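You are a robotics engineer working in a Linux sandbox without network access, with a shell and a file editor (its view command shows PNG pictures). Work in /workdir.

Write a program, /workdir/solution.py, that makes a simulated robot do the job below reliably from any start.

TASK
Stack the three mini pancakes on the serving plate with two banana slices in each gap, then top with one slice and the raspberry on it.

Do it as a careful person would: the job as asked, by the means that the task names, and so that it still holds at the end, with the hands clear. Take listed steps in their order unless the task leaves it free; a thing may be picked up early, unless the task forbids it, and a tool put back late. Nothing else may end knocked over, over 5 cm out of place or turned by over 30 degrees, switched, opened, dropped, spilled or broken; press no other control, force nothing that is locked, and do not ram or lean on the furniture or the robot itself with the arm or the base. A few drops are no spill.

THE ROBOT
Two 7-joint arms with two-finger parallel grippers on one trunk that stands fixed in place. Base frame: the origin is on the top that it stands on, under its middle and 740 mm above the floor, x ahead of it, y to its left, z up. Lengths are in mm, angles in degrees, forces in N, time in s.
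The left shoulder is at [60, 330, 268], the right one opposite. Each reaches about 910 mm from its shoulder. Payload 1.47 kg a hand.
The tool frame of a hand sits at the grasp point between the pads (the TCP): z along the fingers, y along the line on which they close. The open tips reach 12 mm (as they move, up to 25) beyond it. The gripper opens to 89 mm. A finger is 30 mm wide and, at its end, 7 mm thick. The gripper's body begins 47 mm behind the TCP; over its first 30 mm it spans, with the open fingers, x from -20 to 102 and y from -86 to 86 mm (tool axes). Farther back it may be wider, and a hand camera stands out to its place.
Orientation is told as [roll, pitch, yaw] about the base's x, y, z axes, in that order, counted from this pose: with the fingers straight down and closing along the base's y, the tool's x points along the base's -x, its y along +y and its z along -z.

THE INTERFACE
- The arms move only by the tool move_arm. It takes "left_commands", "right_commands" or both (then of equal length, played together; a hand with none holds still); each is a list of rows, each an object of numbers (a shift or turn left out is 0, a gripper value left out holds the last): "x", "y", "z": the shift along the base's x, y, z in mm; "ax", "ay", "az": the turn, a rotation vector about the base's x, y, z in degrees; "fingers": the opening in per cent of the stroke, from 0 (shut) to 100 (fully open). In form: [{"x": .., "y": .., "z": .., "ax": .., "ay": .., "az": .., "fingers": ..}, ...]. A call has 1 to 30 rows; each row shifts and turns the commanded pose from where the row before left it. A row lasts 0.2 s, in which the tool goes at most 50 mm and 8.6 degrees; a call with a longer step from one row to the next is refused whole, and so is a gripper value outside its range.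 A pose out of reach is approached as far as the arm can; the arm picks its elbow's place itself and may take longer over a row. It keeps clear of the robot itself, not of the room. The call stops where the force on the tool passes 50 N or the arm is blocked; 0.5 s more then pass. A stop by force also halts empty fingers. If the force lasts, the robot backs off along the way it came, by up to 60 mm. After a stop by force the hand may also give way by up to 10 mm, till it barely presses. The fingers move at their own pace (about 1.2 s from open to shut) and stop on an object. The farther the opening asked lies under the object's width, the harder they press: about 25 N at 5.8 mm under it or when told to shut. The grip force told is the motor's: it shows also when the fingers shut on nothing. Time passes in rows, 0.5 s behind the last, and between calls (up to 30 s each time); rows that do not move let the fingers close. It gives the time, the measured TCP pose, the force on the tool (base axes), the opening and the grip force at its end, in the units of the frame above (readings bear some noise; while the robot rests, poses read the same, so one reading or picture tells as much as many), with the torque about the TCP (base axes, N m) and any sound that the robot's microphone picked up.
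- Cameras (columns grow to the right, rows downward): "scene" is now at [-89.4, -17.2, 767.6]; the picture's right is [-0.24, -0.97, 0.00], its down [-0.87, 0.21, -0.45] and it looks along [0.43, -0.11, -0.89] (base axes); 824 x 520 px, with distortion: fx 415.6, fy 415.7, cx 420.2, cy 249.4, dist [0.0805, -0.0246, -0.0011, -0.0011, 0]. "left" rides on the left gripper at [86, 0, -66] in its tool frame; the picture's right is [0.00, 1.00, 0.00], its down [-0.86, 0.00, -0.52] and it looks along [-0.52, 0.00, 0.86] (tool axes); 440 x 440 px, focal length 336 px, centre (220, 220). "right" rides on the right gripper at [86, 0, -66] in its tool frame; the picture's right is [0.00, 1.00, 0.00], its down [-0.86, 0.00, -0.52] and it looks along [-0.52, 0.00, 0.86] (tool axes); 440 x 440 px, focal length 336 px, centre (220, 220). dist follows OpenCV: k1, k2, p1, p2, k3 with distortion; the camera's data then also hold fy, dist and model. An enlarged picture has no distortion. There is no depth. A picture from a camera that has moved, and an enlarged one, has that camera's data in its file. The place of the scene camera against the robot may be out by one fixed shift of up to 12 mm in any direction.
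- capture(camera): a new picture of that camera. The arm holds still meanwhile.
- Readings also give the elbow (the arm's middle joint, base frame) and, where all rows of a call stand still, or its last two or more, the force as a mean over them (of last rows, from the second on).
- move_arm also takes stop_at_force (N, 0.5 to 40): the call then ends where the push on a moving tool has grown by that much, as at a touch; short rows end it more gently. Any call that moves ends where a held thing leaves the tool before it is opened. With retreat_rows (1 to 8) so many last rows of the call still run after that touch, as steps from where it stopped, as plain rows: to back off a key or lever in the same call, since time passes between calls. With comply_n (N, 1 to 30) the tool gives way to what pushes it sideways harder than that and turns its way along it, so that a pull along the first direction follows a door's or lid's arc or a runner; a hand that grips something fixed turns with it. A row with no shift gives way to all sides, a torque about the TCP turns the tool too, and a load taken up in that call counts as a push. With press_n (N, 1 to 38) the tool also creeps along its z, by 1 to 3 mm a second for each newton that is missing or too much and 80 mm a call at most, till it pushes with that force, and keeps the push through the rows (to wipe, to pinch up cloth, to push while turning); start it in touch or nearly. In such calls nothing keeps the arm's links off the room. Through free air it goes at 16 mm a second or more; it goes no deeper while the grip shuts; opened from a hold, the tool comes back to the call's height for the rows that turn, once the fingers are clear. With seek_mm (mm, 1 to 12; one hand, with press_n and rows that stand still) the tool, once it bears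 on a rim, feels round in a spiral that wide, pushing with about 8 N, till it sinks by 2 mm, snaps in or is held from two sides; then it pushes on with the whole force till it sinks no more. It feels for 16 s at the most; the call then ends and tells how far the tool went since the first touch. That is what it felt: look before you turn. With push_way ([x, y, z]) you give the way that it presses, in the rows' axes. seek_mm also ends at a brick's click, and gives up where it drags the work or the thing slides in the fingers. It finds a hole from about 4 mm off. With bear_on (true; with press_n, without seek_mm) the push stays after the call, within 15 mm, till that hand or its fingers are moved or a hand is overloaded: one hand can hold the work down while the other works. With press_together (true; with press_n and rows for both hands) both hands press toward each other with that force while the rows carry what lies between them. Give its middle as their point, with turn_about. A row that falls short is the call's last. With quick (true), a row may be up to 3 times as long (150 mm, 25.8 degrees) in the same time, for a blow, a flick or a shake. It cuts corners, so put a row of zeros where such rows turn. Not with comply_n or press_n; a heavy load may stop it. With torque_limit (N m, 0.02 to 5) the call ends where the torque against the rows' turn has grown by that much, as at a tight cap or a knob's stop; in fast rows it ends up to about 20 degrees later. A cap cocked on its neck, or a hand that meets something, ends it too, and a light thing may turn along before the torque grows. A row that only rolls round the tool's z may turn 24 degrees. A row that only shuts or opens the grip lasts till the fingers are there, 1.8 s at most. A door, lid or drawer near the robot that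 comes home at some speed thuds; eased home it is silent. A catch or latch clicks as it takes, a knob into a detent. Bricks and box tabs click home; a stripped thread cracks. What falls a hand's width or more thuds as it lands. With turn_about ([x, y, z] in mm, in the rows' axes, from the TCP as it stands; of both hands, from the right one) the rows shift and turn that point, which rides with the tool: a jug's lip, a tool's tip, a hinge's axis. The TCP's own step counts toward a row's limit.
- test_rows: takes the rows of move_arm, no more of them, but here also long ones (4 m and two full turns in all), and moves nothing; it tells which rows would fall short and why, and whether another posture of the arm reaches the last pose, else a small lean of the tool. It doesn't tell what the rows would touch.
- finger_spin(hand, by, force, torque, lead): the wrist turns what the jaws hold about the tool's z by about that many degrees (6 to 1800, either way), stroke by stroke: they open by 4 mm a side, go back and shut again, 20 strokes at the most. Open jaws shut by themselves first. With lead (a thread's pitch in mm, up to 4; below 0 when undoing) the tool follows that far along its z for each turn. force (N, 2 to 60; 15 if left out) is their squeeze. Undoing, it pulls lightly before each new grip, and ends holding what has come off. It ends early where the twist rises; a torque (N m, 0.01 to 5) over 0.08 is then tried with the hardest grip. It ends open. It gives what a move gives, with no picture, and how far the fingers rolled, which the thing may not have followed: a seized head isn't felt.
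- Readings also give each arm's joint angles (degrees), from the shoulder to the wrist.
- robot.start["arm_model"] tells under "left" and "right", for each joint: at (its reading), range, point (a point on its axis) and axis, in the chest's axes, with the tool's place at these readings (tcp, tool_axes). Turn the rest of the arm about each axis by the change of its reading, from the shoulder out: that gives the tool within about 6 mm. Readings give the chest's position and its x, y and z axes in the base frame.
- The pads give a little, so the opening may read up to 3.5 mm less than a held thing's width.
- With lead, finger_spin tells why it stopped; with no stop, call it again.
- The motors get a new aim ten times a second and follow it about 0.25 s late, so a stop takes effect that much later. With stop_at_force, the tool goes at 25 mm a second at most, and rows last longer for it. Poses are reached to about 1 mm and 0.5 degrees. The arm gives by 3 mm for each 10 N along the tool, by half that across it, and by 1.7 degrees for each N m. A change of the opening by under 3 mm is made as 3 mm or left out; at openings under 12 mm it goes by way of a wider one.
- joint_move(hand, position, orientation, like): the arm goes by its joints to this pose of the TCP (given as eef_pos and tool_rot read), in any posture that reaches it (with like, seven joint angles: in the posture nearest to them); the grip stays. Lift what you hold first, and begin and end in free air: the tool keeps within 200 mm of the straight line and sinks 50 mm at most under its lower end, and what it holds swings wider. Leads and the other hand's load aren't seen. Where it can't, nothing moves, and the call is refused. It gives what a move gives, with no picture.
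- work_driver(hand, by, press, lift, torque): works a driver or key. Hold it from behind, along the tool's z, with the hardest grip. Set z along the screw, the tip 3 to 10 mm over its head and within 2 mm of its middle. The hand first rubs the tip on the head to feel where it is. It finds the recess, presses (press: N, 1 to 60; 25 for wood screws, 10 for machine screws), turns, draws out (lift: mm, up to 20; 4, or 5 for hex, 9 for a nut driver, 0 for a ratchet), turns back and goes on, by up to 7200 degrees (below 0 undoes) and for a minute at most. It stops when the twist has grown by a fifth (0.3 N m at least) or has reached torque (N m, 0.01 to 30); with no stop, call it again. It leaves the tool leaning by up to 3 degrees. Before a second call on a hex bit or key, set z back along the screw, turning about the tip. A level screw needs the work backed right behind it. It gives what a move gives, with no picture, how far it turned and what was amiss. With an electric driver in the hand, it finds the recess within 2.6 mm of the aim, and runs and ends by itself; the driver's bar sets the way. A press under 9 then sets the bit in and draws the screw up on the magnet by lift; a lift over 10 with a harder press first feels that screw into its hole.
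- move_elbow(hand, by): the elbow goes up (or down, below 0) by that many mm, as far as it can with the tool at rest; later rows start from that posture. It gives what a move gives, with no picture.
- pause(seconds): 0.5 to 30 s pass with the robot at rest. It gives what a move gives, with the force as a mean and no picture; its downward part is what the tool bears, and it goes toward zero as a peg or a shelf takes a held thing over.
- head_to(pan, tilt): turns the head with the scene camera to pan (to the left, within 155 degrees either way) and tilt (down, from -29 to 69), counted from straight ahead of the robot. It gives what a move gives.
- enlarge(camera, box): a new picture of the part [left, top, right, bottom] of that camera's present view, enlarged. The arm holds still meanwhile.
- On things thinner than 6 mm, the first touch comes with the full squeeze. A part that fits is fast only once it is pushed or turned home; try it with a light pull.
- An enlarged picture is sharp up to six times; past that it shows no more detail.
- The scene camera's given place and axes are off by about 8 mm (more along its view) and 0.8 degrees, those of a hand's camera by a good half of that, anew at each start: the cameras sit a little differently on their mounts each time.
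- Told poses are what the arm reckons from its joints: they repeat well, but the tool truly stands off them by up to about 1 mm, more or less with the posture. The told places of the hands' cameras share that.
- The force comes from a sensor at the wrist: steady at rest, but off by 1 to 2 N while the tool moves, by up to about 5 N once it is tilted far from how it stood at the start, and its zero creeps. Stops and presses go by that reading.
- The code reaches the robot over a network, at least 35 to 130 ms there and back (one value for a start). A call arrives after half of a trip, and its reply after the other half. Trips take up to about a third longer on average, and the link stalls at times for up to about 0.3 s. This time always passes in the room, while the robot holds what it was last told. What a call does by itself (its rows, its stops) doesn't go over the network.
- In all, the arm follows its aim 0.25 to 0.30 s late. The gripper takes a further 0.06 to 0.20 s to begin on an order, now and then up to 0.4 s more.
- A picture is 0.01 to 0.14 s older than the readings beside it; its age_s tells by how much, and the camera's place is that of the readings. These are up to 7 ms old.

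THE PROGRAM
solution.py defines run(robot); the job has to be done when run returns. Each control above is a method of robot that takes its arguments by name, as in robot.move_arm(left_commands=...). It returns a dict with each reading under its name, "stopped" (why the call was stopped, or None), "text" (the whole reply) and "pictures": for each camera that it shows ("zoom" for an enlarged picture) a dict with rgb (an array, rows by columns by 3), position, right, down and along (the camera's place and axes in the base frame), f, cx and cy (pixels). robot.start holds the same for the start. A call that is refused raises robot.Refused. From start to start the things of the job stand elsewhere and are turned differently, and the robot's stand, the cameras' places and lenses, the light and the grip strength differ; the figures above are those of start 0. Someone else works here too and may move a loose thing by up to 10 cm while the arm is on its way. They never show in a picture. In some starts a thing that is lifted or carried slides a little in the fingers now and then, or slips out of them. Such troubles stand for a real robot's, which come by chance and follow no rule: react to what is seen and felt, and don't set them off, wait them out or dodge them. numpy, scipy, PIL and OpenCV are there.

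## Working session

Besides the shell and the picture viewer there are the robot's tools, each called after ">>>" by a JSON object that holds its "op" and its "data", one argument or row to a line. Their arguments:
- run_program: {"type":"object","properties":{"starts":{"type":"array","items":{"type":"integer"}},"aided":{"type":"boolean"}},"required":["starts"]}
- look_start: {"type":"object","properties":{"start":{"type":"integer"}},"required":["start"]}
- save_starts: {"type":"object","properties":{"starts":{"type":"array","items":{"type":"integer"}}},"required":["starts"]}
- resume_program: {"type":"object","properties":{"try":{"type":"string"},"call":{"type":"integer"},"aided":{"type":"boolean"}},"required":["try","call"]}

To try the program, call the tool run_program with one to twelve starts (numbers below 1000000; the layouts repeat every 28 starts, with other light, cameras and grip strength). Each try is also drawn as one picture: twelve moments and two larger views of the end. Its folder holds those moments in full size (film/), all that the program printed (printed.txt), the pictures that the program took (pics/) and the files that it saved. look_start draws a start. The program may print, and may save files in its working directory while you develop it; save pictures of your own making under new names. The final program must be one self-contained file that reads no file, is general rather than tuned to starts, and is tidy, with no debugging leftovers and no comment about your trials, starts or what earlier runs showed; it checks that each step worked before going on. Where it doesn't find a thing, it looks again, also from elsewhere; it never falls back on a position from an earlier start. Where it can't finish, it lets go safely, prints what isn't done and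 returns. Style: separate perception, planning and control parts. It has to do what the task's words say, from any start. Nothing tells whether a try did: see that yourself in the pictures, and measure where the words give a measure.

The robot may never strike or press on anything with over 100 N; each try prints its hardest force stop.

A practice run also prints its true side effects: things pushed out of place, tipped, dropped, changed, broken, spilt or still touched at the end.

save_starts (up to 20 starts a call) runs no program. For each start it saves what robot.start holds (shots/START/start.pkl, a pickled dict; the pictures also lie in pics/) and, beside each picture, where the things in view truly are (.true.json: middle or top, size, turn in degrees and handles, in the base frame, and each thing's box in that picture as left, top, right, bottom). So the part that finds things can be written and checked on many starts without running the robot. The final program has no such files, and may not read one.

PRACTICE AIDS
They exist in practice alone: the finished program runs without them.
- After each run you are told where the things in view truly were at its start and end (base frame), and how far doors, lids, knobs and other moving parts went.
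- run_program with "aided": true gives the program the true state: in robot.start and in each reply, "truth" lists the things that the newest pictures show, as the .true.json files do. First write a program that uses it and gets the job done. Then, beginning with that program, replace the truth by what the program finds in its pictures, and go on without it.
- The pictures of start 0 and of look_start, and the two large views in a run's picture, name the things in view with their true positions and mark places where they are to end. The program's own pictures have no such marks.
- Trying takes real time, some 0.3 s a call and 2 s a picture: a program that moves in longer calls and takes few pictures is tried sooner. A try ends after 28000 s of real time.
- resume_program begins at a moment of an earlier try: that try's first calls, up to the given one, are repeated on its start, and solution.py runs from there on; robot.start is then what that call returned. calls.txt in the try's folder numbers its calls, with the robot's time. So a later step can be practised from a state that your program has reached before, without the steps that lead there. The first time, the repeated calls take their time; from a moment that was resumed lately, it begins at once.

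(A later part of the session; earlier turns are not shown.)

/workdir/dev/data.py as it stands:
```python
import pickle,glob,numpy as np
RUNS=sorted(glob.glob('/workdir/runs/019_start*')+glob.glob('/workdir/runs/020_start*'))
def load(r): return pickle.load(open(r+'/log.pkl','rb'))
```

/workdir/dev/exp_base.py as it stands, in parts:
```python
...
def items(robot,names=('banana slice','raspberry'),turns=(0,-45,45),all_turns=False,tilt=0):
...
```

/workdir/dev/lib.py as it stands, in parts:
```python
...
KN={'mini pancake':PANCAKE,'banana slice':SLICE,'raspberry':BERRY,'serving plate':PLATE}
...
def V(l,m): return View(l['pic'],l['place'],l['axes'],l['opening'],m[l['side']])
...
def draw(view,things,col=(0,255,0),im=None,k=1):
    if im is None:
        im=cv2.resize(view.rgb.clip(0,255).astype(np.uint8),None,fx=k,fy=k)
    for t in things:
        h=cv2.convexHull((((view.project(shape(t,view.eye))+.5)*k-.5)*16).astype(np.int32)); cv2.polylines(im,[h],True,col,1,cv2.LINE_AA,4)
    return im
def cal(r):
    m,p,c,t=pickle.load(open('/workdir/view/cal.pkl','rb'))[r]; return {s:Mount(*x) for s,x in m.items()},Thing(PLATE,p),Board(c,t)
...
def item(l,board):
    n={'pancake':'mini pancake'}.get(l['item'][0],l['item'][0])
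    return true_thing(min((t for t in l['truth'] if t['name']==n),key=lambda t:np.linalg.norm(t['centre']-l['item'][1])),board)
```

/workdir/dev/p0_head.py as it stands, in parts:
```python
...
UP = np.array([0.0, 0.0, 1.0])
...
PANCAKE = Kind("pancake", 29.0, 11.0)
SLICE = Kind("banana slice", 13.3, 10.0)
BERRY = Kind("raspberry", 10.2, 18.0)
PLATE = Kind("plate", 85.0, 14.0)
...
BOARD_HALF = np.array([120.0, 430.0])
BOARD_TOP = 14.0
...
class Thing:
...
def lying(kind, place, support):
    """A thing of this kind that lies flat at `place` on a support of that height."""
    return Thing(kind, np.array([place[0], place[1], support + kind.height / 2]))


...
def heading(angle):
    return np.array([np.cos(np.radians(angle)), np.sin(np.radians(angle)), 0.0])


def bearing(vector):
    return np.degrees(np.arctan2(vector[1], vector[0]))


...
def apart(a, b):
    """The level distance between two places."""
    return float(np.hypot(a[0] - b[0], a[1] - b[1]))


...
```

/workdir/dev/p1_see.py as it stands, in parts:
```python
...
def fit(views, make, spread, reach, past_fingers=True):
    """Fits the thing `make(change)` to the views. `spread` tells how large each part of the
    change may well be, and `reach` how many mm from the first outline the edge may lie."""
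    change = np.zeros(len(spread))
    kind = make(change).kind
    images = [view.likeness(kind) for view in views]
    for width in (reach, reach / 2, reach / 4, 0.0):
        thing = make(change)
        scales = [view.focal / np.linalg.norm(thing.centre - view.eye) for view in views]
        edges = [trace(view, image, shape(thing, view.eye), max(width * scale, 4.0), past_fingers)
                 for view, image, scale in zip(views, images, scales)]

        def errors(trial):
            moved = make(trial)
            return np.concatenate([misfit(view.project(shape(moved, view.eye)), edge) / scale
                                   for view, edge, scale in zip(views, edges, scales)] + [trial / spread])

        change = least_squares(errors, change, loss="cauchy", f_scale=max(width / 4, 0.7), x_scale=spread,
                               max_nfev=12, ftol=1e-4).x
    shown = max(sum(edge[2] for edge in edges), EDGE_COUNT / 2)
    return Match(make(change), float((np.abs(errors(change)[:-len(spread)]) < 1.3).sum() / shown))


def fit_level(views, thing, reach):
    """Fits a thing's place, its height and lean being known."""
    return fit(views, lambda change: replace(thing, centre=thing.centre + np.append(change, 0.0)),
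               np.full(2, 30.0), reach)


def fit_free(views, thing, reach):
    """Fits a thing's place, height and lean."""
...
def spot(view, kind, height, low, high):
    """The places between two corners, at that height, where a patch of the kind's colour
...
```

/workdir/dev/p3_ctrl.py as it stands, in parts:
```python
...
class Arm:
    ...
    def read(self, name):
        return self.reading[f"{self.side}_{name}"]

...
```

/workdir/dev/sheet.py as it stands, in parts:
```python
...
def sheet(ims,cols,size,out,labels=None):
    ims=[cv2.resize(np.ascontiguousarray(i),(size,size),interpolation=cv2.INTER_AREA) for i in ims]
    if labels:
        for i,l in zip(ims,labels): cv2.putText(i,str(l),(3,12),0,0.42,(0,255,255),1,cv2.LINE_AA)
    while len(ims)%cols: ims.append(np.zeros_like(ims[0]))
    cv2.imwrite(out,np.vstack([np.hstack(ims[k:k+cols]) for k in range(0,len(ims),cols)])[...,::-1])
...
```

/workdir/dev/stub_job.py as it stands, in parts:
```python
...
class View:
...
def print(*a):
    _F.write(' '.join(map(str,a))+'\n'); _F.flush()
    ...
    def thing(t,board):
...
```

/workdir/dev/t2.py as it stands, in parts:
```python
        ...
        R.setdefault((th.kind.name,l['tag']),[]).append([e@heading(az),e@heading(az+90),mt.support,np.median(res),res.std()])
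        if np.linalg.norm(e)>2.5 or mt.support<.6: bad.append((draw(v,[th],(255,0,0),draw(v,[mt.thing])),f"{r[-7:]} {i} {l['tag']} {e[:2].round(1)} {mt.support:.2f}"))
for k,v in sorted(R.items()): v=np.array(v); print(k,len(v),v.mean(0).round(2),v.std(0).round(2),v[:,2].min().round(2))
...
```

View /workdir/view/a.png

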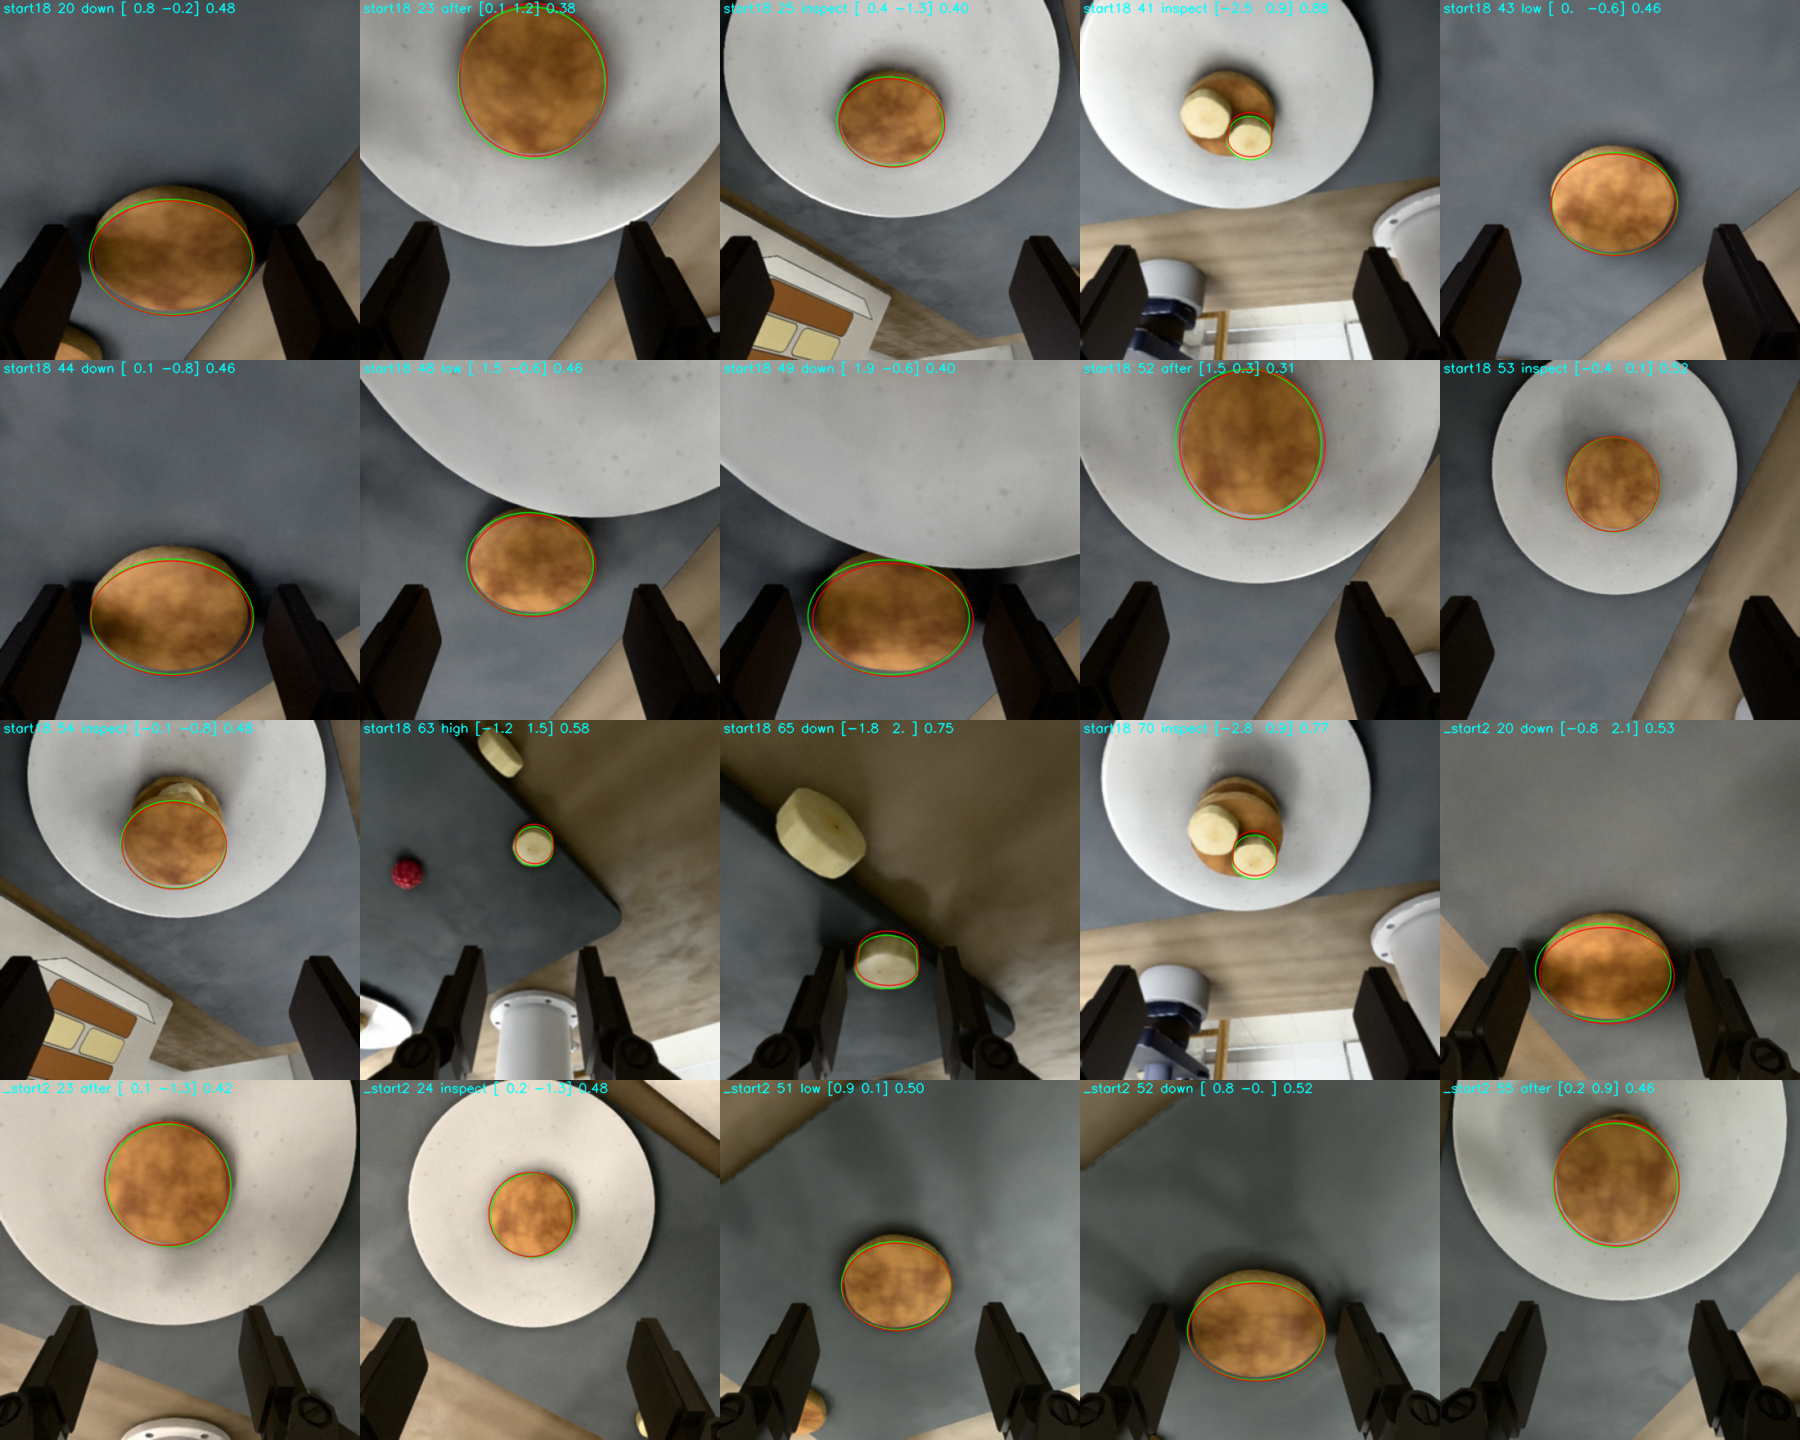

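```bash
cd /workdir/dev; sed -i 's/^RIMS = .*/RIMS = {PANCAKE: [(27.6, 5.5)], SLICE: [(13.4, 4.8), (13.4, -4.8)], BERRY: [(10.3, 0.0)], PLATE: [(85.0, 7.0)]}/' p0_head.py
python3 - <<'E'
s=open('p1_see.py').read()
s=s.replace("for width in (reach, reach / 2, reach / 4, 0.0):","for width in (reach, max(reach / 2, 3.0), 3.0):").replace("max(width * scale, 4.0)","max(width * scale, 5.0)").replace("f_scale=max(width / 4, 0.7)","f_scale=width / 3").replace("< 1.3).sum()","< 1.6).sum()")
open('p1_see.py','w').write(s)
s=open('t2.py').read()
s=s.replace("if np.linalg.norm(e)>2.5 or mt.support<.6:","if (np.linalg.norm(e)>2.5 and 'start18' not in r) or mt.support<.6:")
open('t2.py','w').write(s)
E
python3 t2.py
```

```text
('banana slice', 'after') 54 [-0.39 -0.11  0.93 -0.01  0.3 ] [0.72 0.49 0.05 0.17 0.06] 0.77
('banana slice', 'down') 51 [-0.52  0.02  0.96 -0.02  0.28] [1.1  0.62 0.03 0.09 0.06] 0.92
('banana slice', 'high') 52 [-0.52  0.14  0.92 -0.38  0.29] [0.69 0.58 0.04 0.14 0.03] 0.83
('banana slice', 'inspect') 98 [-0.34 -0.03  0.94 -0.07  0.31] [0.68 0.37 0.05 0.19 0.08] 0.73
('banana slice', 'low') 51 [-0.52 -0.01  0.95 -0.17  0.28] [0.92 0.57 0.03 0.1  0.05] 0.83
('pancake', 'after') 31 [ 0.45 -0.1   0.96  0.11  0.32] [0.34 0.55 0.03 0.12 0.04] 0.9
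('pancake', 'down') 30 [ 1.91 -0.13  0.95  0.2   0.28] [0.45 0.53 0.04 0.09 0.03] 0.81
('pancake', 'high') 31 [ 0.94 -0.14  0.9  -0.42  0.33] [0.41 0.45 0.05 0.13 0.04] 0.75
('pancake', 'inspect') 58 [ 0.81 -0.13  0.95  0.03  0.31] [0.63 0.48 0.04 0.14 0.03] 0.83
('pancake', 'low') 30 [ 1.43 -0.11  0.95 -0.04  0.3 ] [0.44 0.48 0.05 0.08 0.04] 0.71
('raspberry', 'after') 9 [ 0.23 -0.31  0.93  0.13  0.39] [1.43 0.69 0.07 0.07 0.17] 0.81
('raspberry', 'down') 9 [ 1.68 -0.21  0.94 -0.26  0.44] [2.89 0.5  0.04 0.1  0.07] 0.85
('raspberry', 'high') 9 [ 1.05 -0.07  0.73 -0.5   0.65] [1.73 0.62 0.09 0.25 0.1 ] 0.6
('raspberry', 'inspect') 18 [ 0.27 -0.44  0.94  0.13  0.33] [1.55 0.82 0.07 0.12 0.15] 0.69
('raspberry', 'low') 9 [ 1.33 -0.36  0.9  -0.37  0.47] [1.95 0.46 0.06 0.23 0.19] 0.75
23 0.010699599716666675
```

View /workdir/view/a.png

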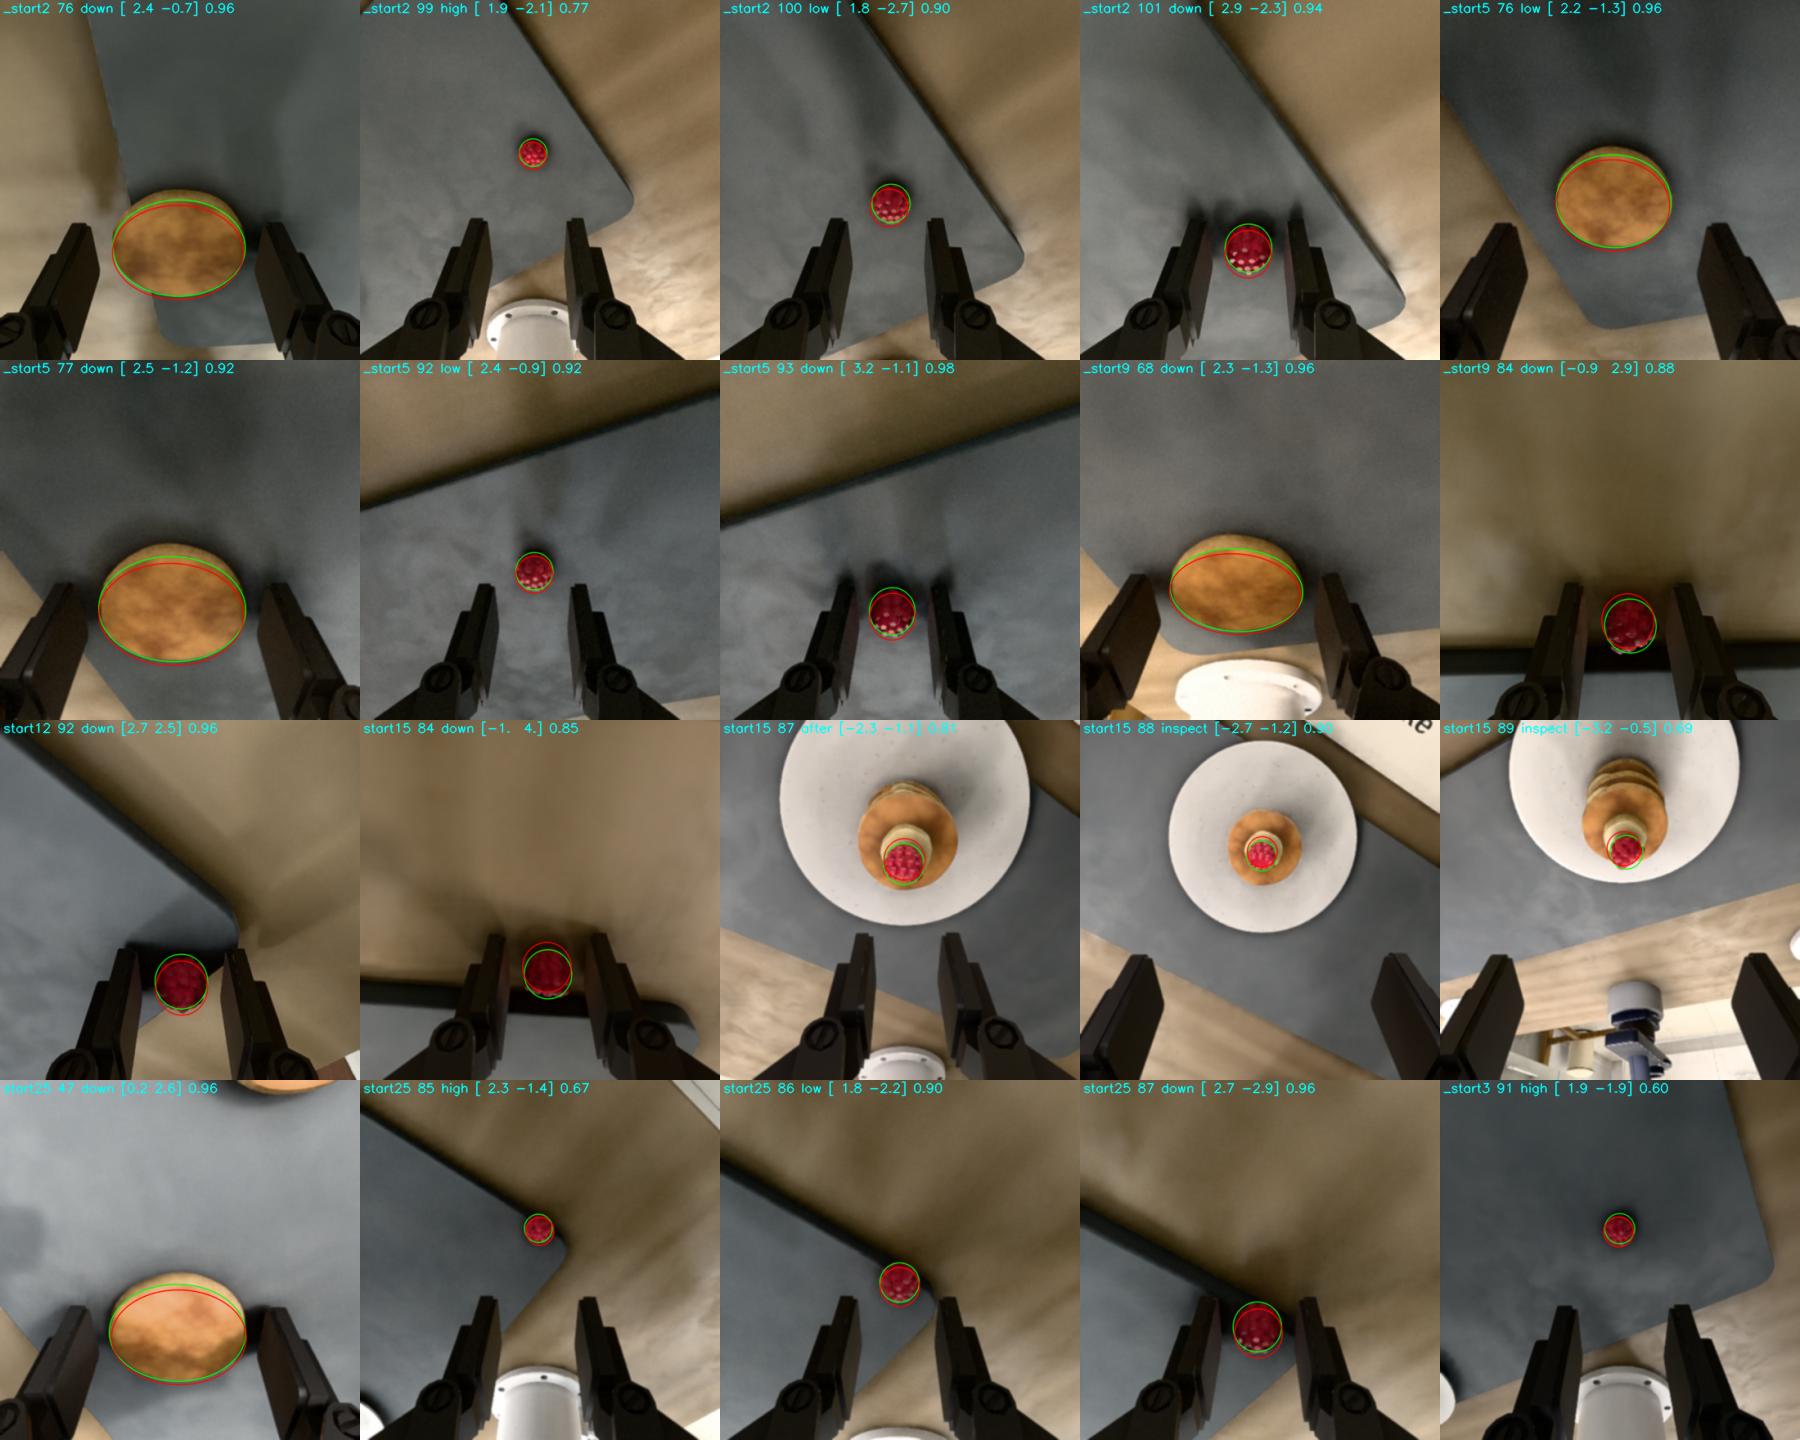

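```bash
cd /workdir/dev; sed -i 's/^RIMS = .*/RIMS = {PANCAKE: [(27.3, 5.5), (27.7, 3.2)], SLICE: [(13.4, 5.0), (13.4, -4.6)], BERRY: [(10.2, 0.0)],\n        PLATE: [(85.0, 7.0)]}/' p0_head.py
cat >> p1_see.py <<'E'


def fit_held(view, held):
    """Fits a thing that should be between the fingers, where it may have slid and turned."""
    def make(change):
        turn = Rotation.from_rotvec([0.0, change[2], 0.0]).as_matrix()
        return Thing(held.kind, view.place + view.axes @ (held.centre + [change[0], change[3], change[1]]),
                     view.axes @ turn @ held.normal)

    return fit([view], make, np.array([1.5, 1.5, 0.08, 1.5]), 9.0, past_fingers=False)


def fit_any(views, thing):
    """Fits a thing that may lie flat, lean or stand, trying each as a start."""
    leans = [] if thing.kind is BERRY else [(35, 90), (70, 60)]
    normals = [thing.normal] + [heading(azimuth) * np.sin(np.radians(lean)) + UP * np.cos(np.radians(lean))
                                for lean, step in leans for azimuth in range(0, 360, step)]
    return max((fit_free(views, replace(thing, normal=normal), 12.0) for normal in normals),
               key=lambda match: match.support)
E
cat > t3.py <<'E'
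from lib import *
ims=[];lab=[]
for r in RUNS:
    L=load(r); m,p,b=cal(r); sv=[l for l in L if l['tag']=='survey']; t0=time.process_time()
    T={(t['name'],*t['centre']) for l in sv for t in l['truth'] if t['name'] in KN and KN[t['name']] is not PLATE}
    hits={t:[] for t in T}; fp=[]
    for l in sv:
        v=V(l,m)
        for K in (PANCAKE,SLICE,BERRY):
            for c in spot(v,K,BOARD_TOP+K.height/2,b.centre-BOARD_HALF-110,b.centre+BOARD_HALF+[20,110]):
                mt=fit_level([v],Thing(K,c),6)
                n=[t for t in T if KN[t[0]] is K and apart(t[1:],c)<K.radius+8]
                if n: hits[n[0]].append(f'{apart(n[0][1:],mt.thing.centre):.0f}/{mt.support:.1f}')
                else:
                    fp.append(f'{K.name[:3]}{c[:2].round()}{mt.support:.1f}')
                    if mt.support>.4: ims.append(draw(v,[mt.thing])); lab.append(r[-7:]+fp[-1])
    print(r[-7:],round(time.process_time()-t0,1),*[f"{t[0][:3]}{t[3]:.0f}:"+','.join(h) for t,h in sorted(hits.items())]); print('    FP',len(fp),*fp[:7])
sheet(ims[:15],5,360,'/workdir/view/a.png',lab[:15])
E
cat > t4.py <<'E'
from lib import *
ims=[];lab=[]; R={}
for r in RUNS:
    L=load(r); m,p,b=cal(r)
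    sv=[l for l in L if l['tag']=='side']
    if sv:
        th=item(sv[0],b); vs=[V(l,m) for l in sv]; t0=time.process_time()
        c=min(spot(vs[0],th.kind,19,th.centre[:2]-60,th.centre[:2]+60),key=lambda c:apart(c,th.centre))
        mt=fit_any(vs,Thing(th.kind,c)); n=mt.thing.normal
        print(r[-7:],th.kind.name,len(vs),(mt.thing.centre-th.centre).round(1),'lean',round(mt.thing.lean),round(th.lean),'dir',round(bearing(n)),round(bearing(th.normal)),round(mt.support,2),'flat',round(fit_level(vs,lying(th.kind,c,14),12).support,2),round(time.process_time()-t0,1))
    for i,l in enumerate(L):
        if l['tag'] in('lift','over','after'):
            if l['tag']!='after':
                e=Thing(*[{k.name:k for k in KN.values()}[l['item'][0]],*l['item'][1:]]); held=Thing(e.kind,l['axes'].T@(e.centre-l['place']),l['axes'].T@e.normal)
                th=item(l,b); real=np.linalg.norm(th.centre-e.centre)<8
            else: real=False
            v=V(l,m); mt=fit_held(v,held); d=l['axes'].T@(mt.thing.centre-l['place'])-held.centre
            pitch=np.degrees(np.arccos(min(1,abs(mt.thing.normal@l['axes']@held.normal))))
            err=l['axes'].T@(mt.thing.centre-th.centre) if real else np.zeros(3)
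            R.setdefault((held.kind.name,real),[]).append([*err,pitch,mt.support])
            if (real and (mt.support<.6 or np.abs(err).max()>3.5)) or (not real and mt.support>.3): ims.append(draw(v,[mt.thing])); lab.append(f'{r[-7:]} {i} {real} {mt.support:.2f} {err.round()}')
for k,v in sorted(R.items()): v=np.array(v); print(k,len(v),v.mean(0).round(2),v.std(0).round(2),v[:,4].min().round(2),v[:,4].max().round(2))
print(len(ims)); sheet(ims[:15],5,360,'/workdir/view/b.png',lab[:15])
E
python3 t3.py & python3 t4.py > /tmp/t4.txt; wait; cat /tmp/t4.txt
```

```text
start18 3.2 ban19:6/0.6,4/0.7 ban19:7/0.8,2/0.7,4/0.9 ban19:7/0.6,5/0.8 ban19:4/0.6,3/0.8 ban13:3/0.4 min20:1/1.0,1/0.9 min20:1/1.0,2/0.9,1/0.7,3/0.5 min20:1/0.9,1/0.9,1/0.9 ras23:3/0.4,5/0.4
    FP 4 ban[ 407. -136.]0.2 ban[ 195. -522.]0.2 ban[ 102. -382.]0.1 ban[ 123. -270.]0.0
_start2 2.8 ban19:1/0.8,2/0.9 ban19:1/0.6,1/0.9 ban12:3/0.6 ban19:1/0.8,1/0.9 ban19:1/0.9,0/0.9 min20:1/0.9,2/1.0,1/0.9 min20:1/0.9,1/1.0,1/0.9 min20:1/0.9,0/0.9,1/1.0,1/0.8 ras23:4/0.4,3/0.5
    FP 17 ban[177. 334.]0.2 ban[202. 332.]0.0 ban[ 165. -216.]0.0 ban[100. 400.]0.0 ban[162. -29.]0.2 ban[147. 294.]0.2 ban[ 149. -345.]0.2
_start5 3.4 ban19:1/0.5,1/0.9 ban19:2/0.8,1/1.0 ban19:1/0.8,2/0.8,1/1.0,1/0.9 ban19:1/0.8 ban19:1/0.7,1/0.6 min20:2/0.7,2/0.6,3/0.5,2/0.9 min16:7/0.5,3/0.5,2/0.5 min20:1/0.6,1/0.6,1/1.0 ras23:2/0.5,2/0.5
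    FP 36 ban[467.  20.]0.1 ban[ 450. -164.]0.2 ban[466. 155.]0.1 ban[468. 117.]0.1 ban[197. 141.]0.0 ban[197. 118.]0.0 ban[192. 165.]0.0
_start9 2.7 ban19:3/0.8,2/0.8 ban19:2/0.7,2/0.9 ban19:2/0.9,2/1.0 ban19:1/1.0,2/1.0 ban19:2/0.8,1/0.8 min20:2/0.8,2/0.7,1/0.9,2/0.8 min20:3/0.9,2/0.9,3/0.8 min20:1/0.5,1/0.4,1/0.8,2/1.0 ras8:7/1.0
    FP 11 ban[ 411. -158.]0.1 ban[407. -45.]0.1 ban[409. -78.]0.1 ban[ 410. -108.]0.1 ban[ 406. -258.]0.1 ban[ 189. -513.]0.2 ban[ 214. -510.]0.3
start12 2.7 ban19:1/0.9,1/0.8,1/0.8 ban19:2/0.8,1/0.9,2/0.9 ban13:1/0.4,2/0.8,3/1.0 ban19:1/0.9,1/0.9,2/1.0 ban19:0/1.0,1/0.9,2/0.8 min20:1/0.6 min20:1/0.6,1/0.5 min20:1/0.6 ras23:1/0.3,2/0.5,5/0.5
    FP 31 ban[166. 328.]0.0 ban[144. 341.]0.0 ban[187. 285.]0.0 ban[188. 333.]0.0 ban[195. 257.]0.2 ban[174. 306.]0.0 ban[ 191. -162.]0.3
start15 2.8 ban19:0/1.0,1/0.9,1/0.9 ban19:1/0.8,1/0.9,2/0.9 ban19:0/0.8,1/0.7 ban19:0/0.7,1/0.9 ban19:2/0.8,1/0.5,2/0.9 min20:0/0.9,1/1.0,2/0.6,2/0.9 min20:1/0.9,1/1.0 min20:0/0.8,0/0.7,2/0.7 ras8:12/1.0,6/0.9
    FP 14 ban[187. 322.]0.4 ban[176. 166.]0.2 ban[181. 209.]0.0 ban[189. 186.]0.2 ban[180.  16.]0.0 ban[ 107. -402.]0.0 ban[188.  -8.]0.0
start18 3.2 ban19:6/0.7,4/0.8 ban19:6/0.8,3/0.8,4/0.8 ban19:7/0.9,4/0.9 ban19:3/0.7,3/0.7 ban13:4/0.4 min20:1/0.9,2/0.8 min20:0/0.9,19/0.1,2/0.9,3/0.5 min20:1/1.0,0/0.9,2/0.9 ras23:3/0.4,5/0.5
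    FP 4 ban[ 140. -343.]0.3 ban[ 141. -367.]0.2 ban[ 205. -522.]0.3 ban[ 125. -270.]0.0
start25 2.2 ban19:3/0.8,1/0.8,1/0.9 ban19:3/1.0,1/0.9 ban19:0/0.8,2/0.8 ban19:1/0.6,2/0.7 ban19:2/0.6,2/0.5 min20:1/0.9,2/0.9,2/0.9,3/0.6 min20:1/0.9,1/0.9,1/0.7,4/0.8 min20:3/0.9,1/0.7,1/0.7 ras23:5/0.8,4/0.5
    FP 1 ban[ 147. -275.]0.0
_start3 2.1 ban13:6/0.5 ban19:1/0.9,1/1.0 ban19:1/0.9 ban19:1/0.9,1/0.7 ban19:2/0.6,2/1.0 min20:1/0.9,1/1.0,1/1.0 min20:0/0.9,0/0.9,2/1.0 min20:1/0.9,0/0.9,1/0.9 ras23:5/0.4,4/0.5
    FP 2 ban[204. 331.]0.3 ban[ 109. -264.]0.0
_start7 2.3 ban19:0/0.8 ban19:1/0.9,0/0.9,1/0.9 ban12:4/0.6 ban19:1/0.9,0/0.9 ban19:0/0.9,1/1.0 min20:1/0.9,2/1.0,1/1.0,1/0.9 min16:1/0.3,5/0.3,1/0.5 min20:1/0.9,1/1.0,2/0.9,1/1.0 ras23:1/0.4,2/0.5
    FP 3 ban[156. 342.]0.1 ban[ 406. -111.]0.1 ban[ 409. -119.]0.1
_start2 banana slice 3 [ 0.3  0.5 -0. ] lean 41 41 dir -88 -90 0.97 flat 0.55 0.7
_start5 pancake 3 [ 0.8 -0.4  0.1] lean 23 23 dir 86 89 0.93 flat 0.43 0.6
start12 banana slice 3 [0.3 0.  0.4] lean 44 44 dir -92 -90 0.97 flat 0.61 0.6
start18 banana slice 3 [0.6 0.6 6. ] lean 90 90 dir 90 -90 0.81 flat 0.33 0.6
_start3 banana slice 3 [-0.4  0.6  0.9] lean 50 50 dir -86 -90 0.96 flat 0.69 0.6
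_start7 pancake 5 [0.3 0.3 0.3] lean 26 24 dir 88 90 0.91 flat 0.35 0.8
('banana slice', False) 60 [0.   0.   0.   6.99 0.36] [ 0.    0.    0.   10.17  0.15] 0.08 0.71
('banana slice', np.True_) 108 [ 8.21  0.15 -8.68 12.49  0.82] [5.65 0.63 5.91 7.54 0.06] 0.62 0.94
('pancake', False) 31 [0.   0.   0.   0.47 0.  ] [0.   0.   0.   1.81 0.01] 0.0 0.02
('pancake', np.True_) 63 [-0.87  0.1   1.52  1.41  0.85] [1.24 0.44 1.16 0.65 0.08] 0.65 1.0
('raspberry', False) 9 [0. 0. 0. 0. 0.] [0. 0. 0. 0. 0.] 0.0 0.0
('raspberry', np.True_) 18 [ 1.88  0.14 -0.14  0.    0.76] [1.67 0.69 0.95 0.   0.07] 0.58 0.88
121Traceback (most recent call last):
  File "/workdir/dev/t3.py", line 18, in <module>
    sheet(ims[:15],5,360,'/workdir/view/a.png',lab[:15])
    ~~~~~^^^^^^^^^^^^^^^^^^^^^^^^^^^^^^^^^^^^^^^^^^^^^^^
  File "/workdir/dev/sheet.py", line 7, in sheet
    cv2.imwrite(out,np.vstack([np.hstack(ims[k:k+cols]) for k in range(0,len(ims),cols)])[...,::-1])
                    ~~~~~~~~~^^^^^^^^^^^^^^^^^^^^^^^^^^^^^^^^^^^^^^^^^^^^^^^^^^^^^^^^^^^^
    return _nx.concatenate(arrs, 0, dtype=dtype, casting=casting)
           ~~~~~~~~~~~~~~~^^^^^^^^^^^^^^^^^^^^^^^^^^^^^^^^^^^^^^^
ValueError: need at least one array to concatenate
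```

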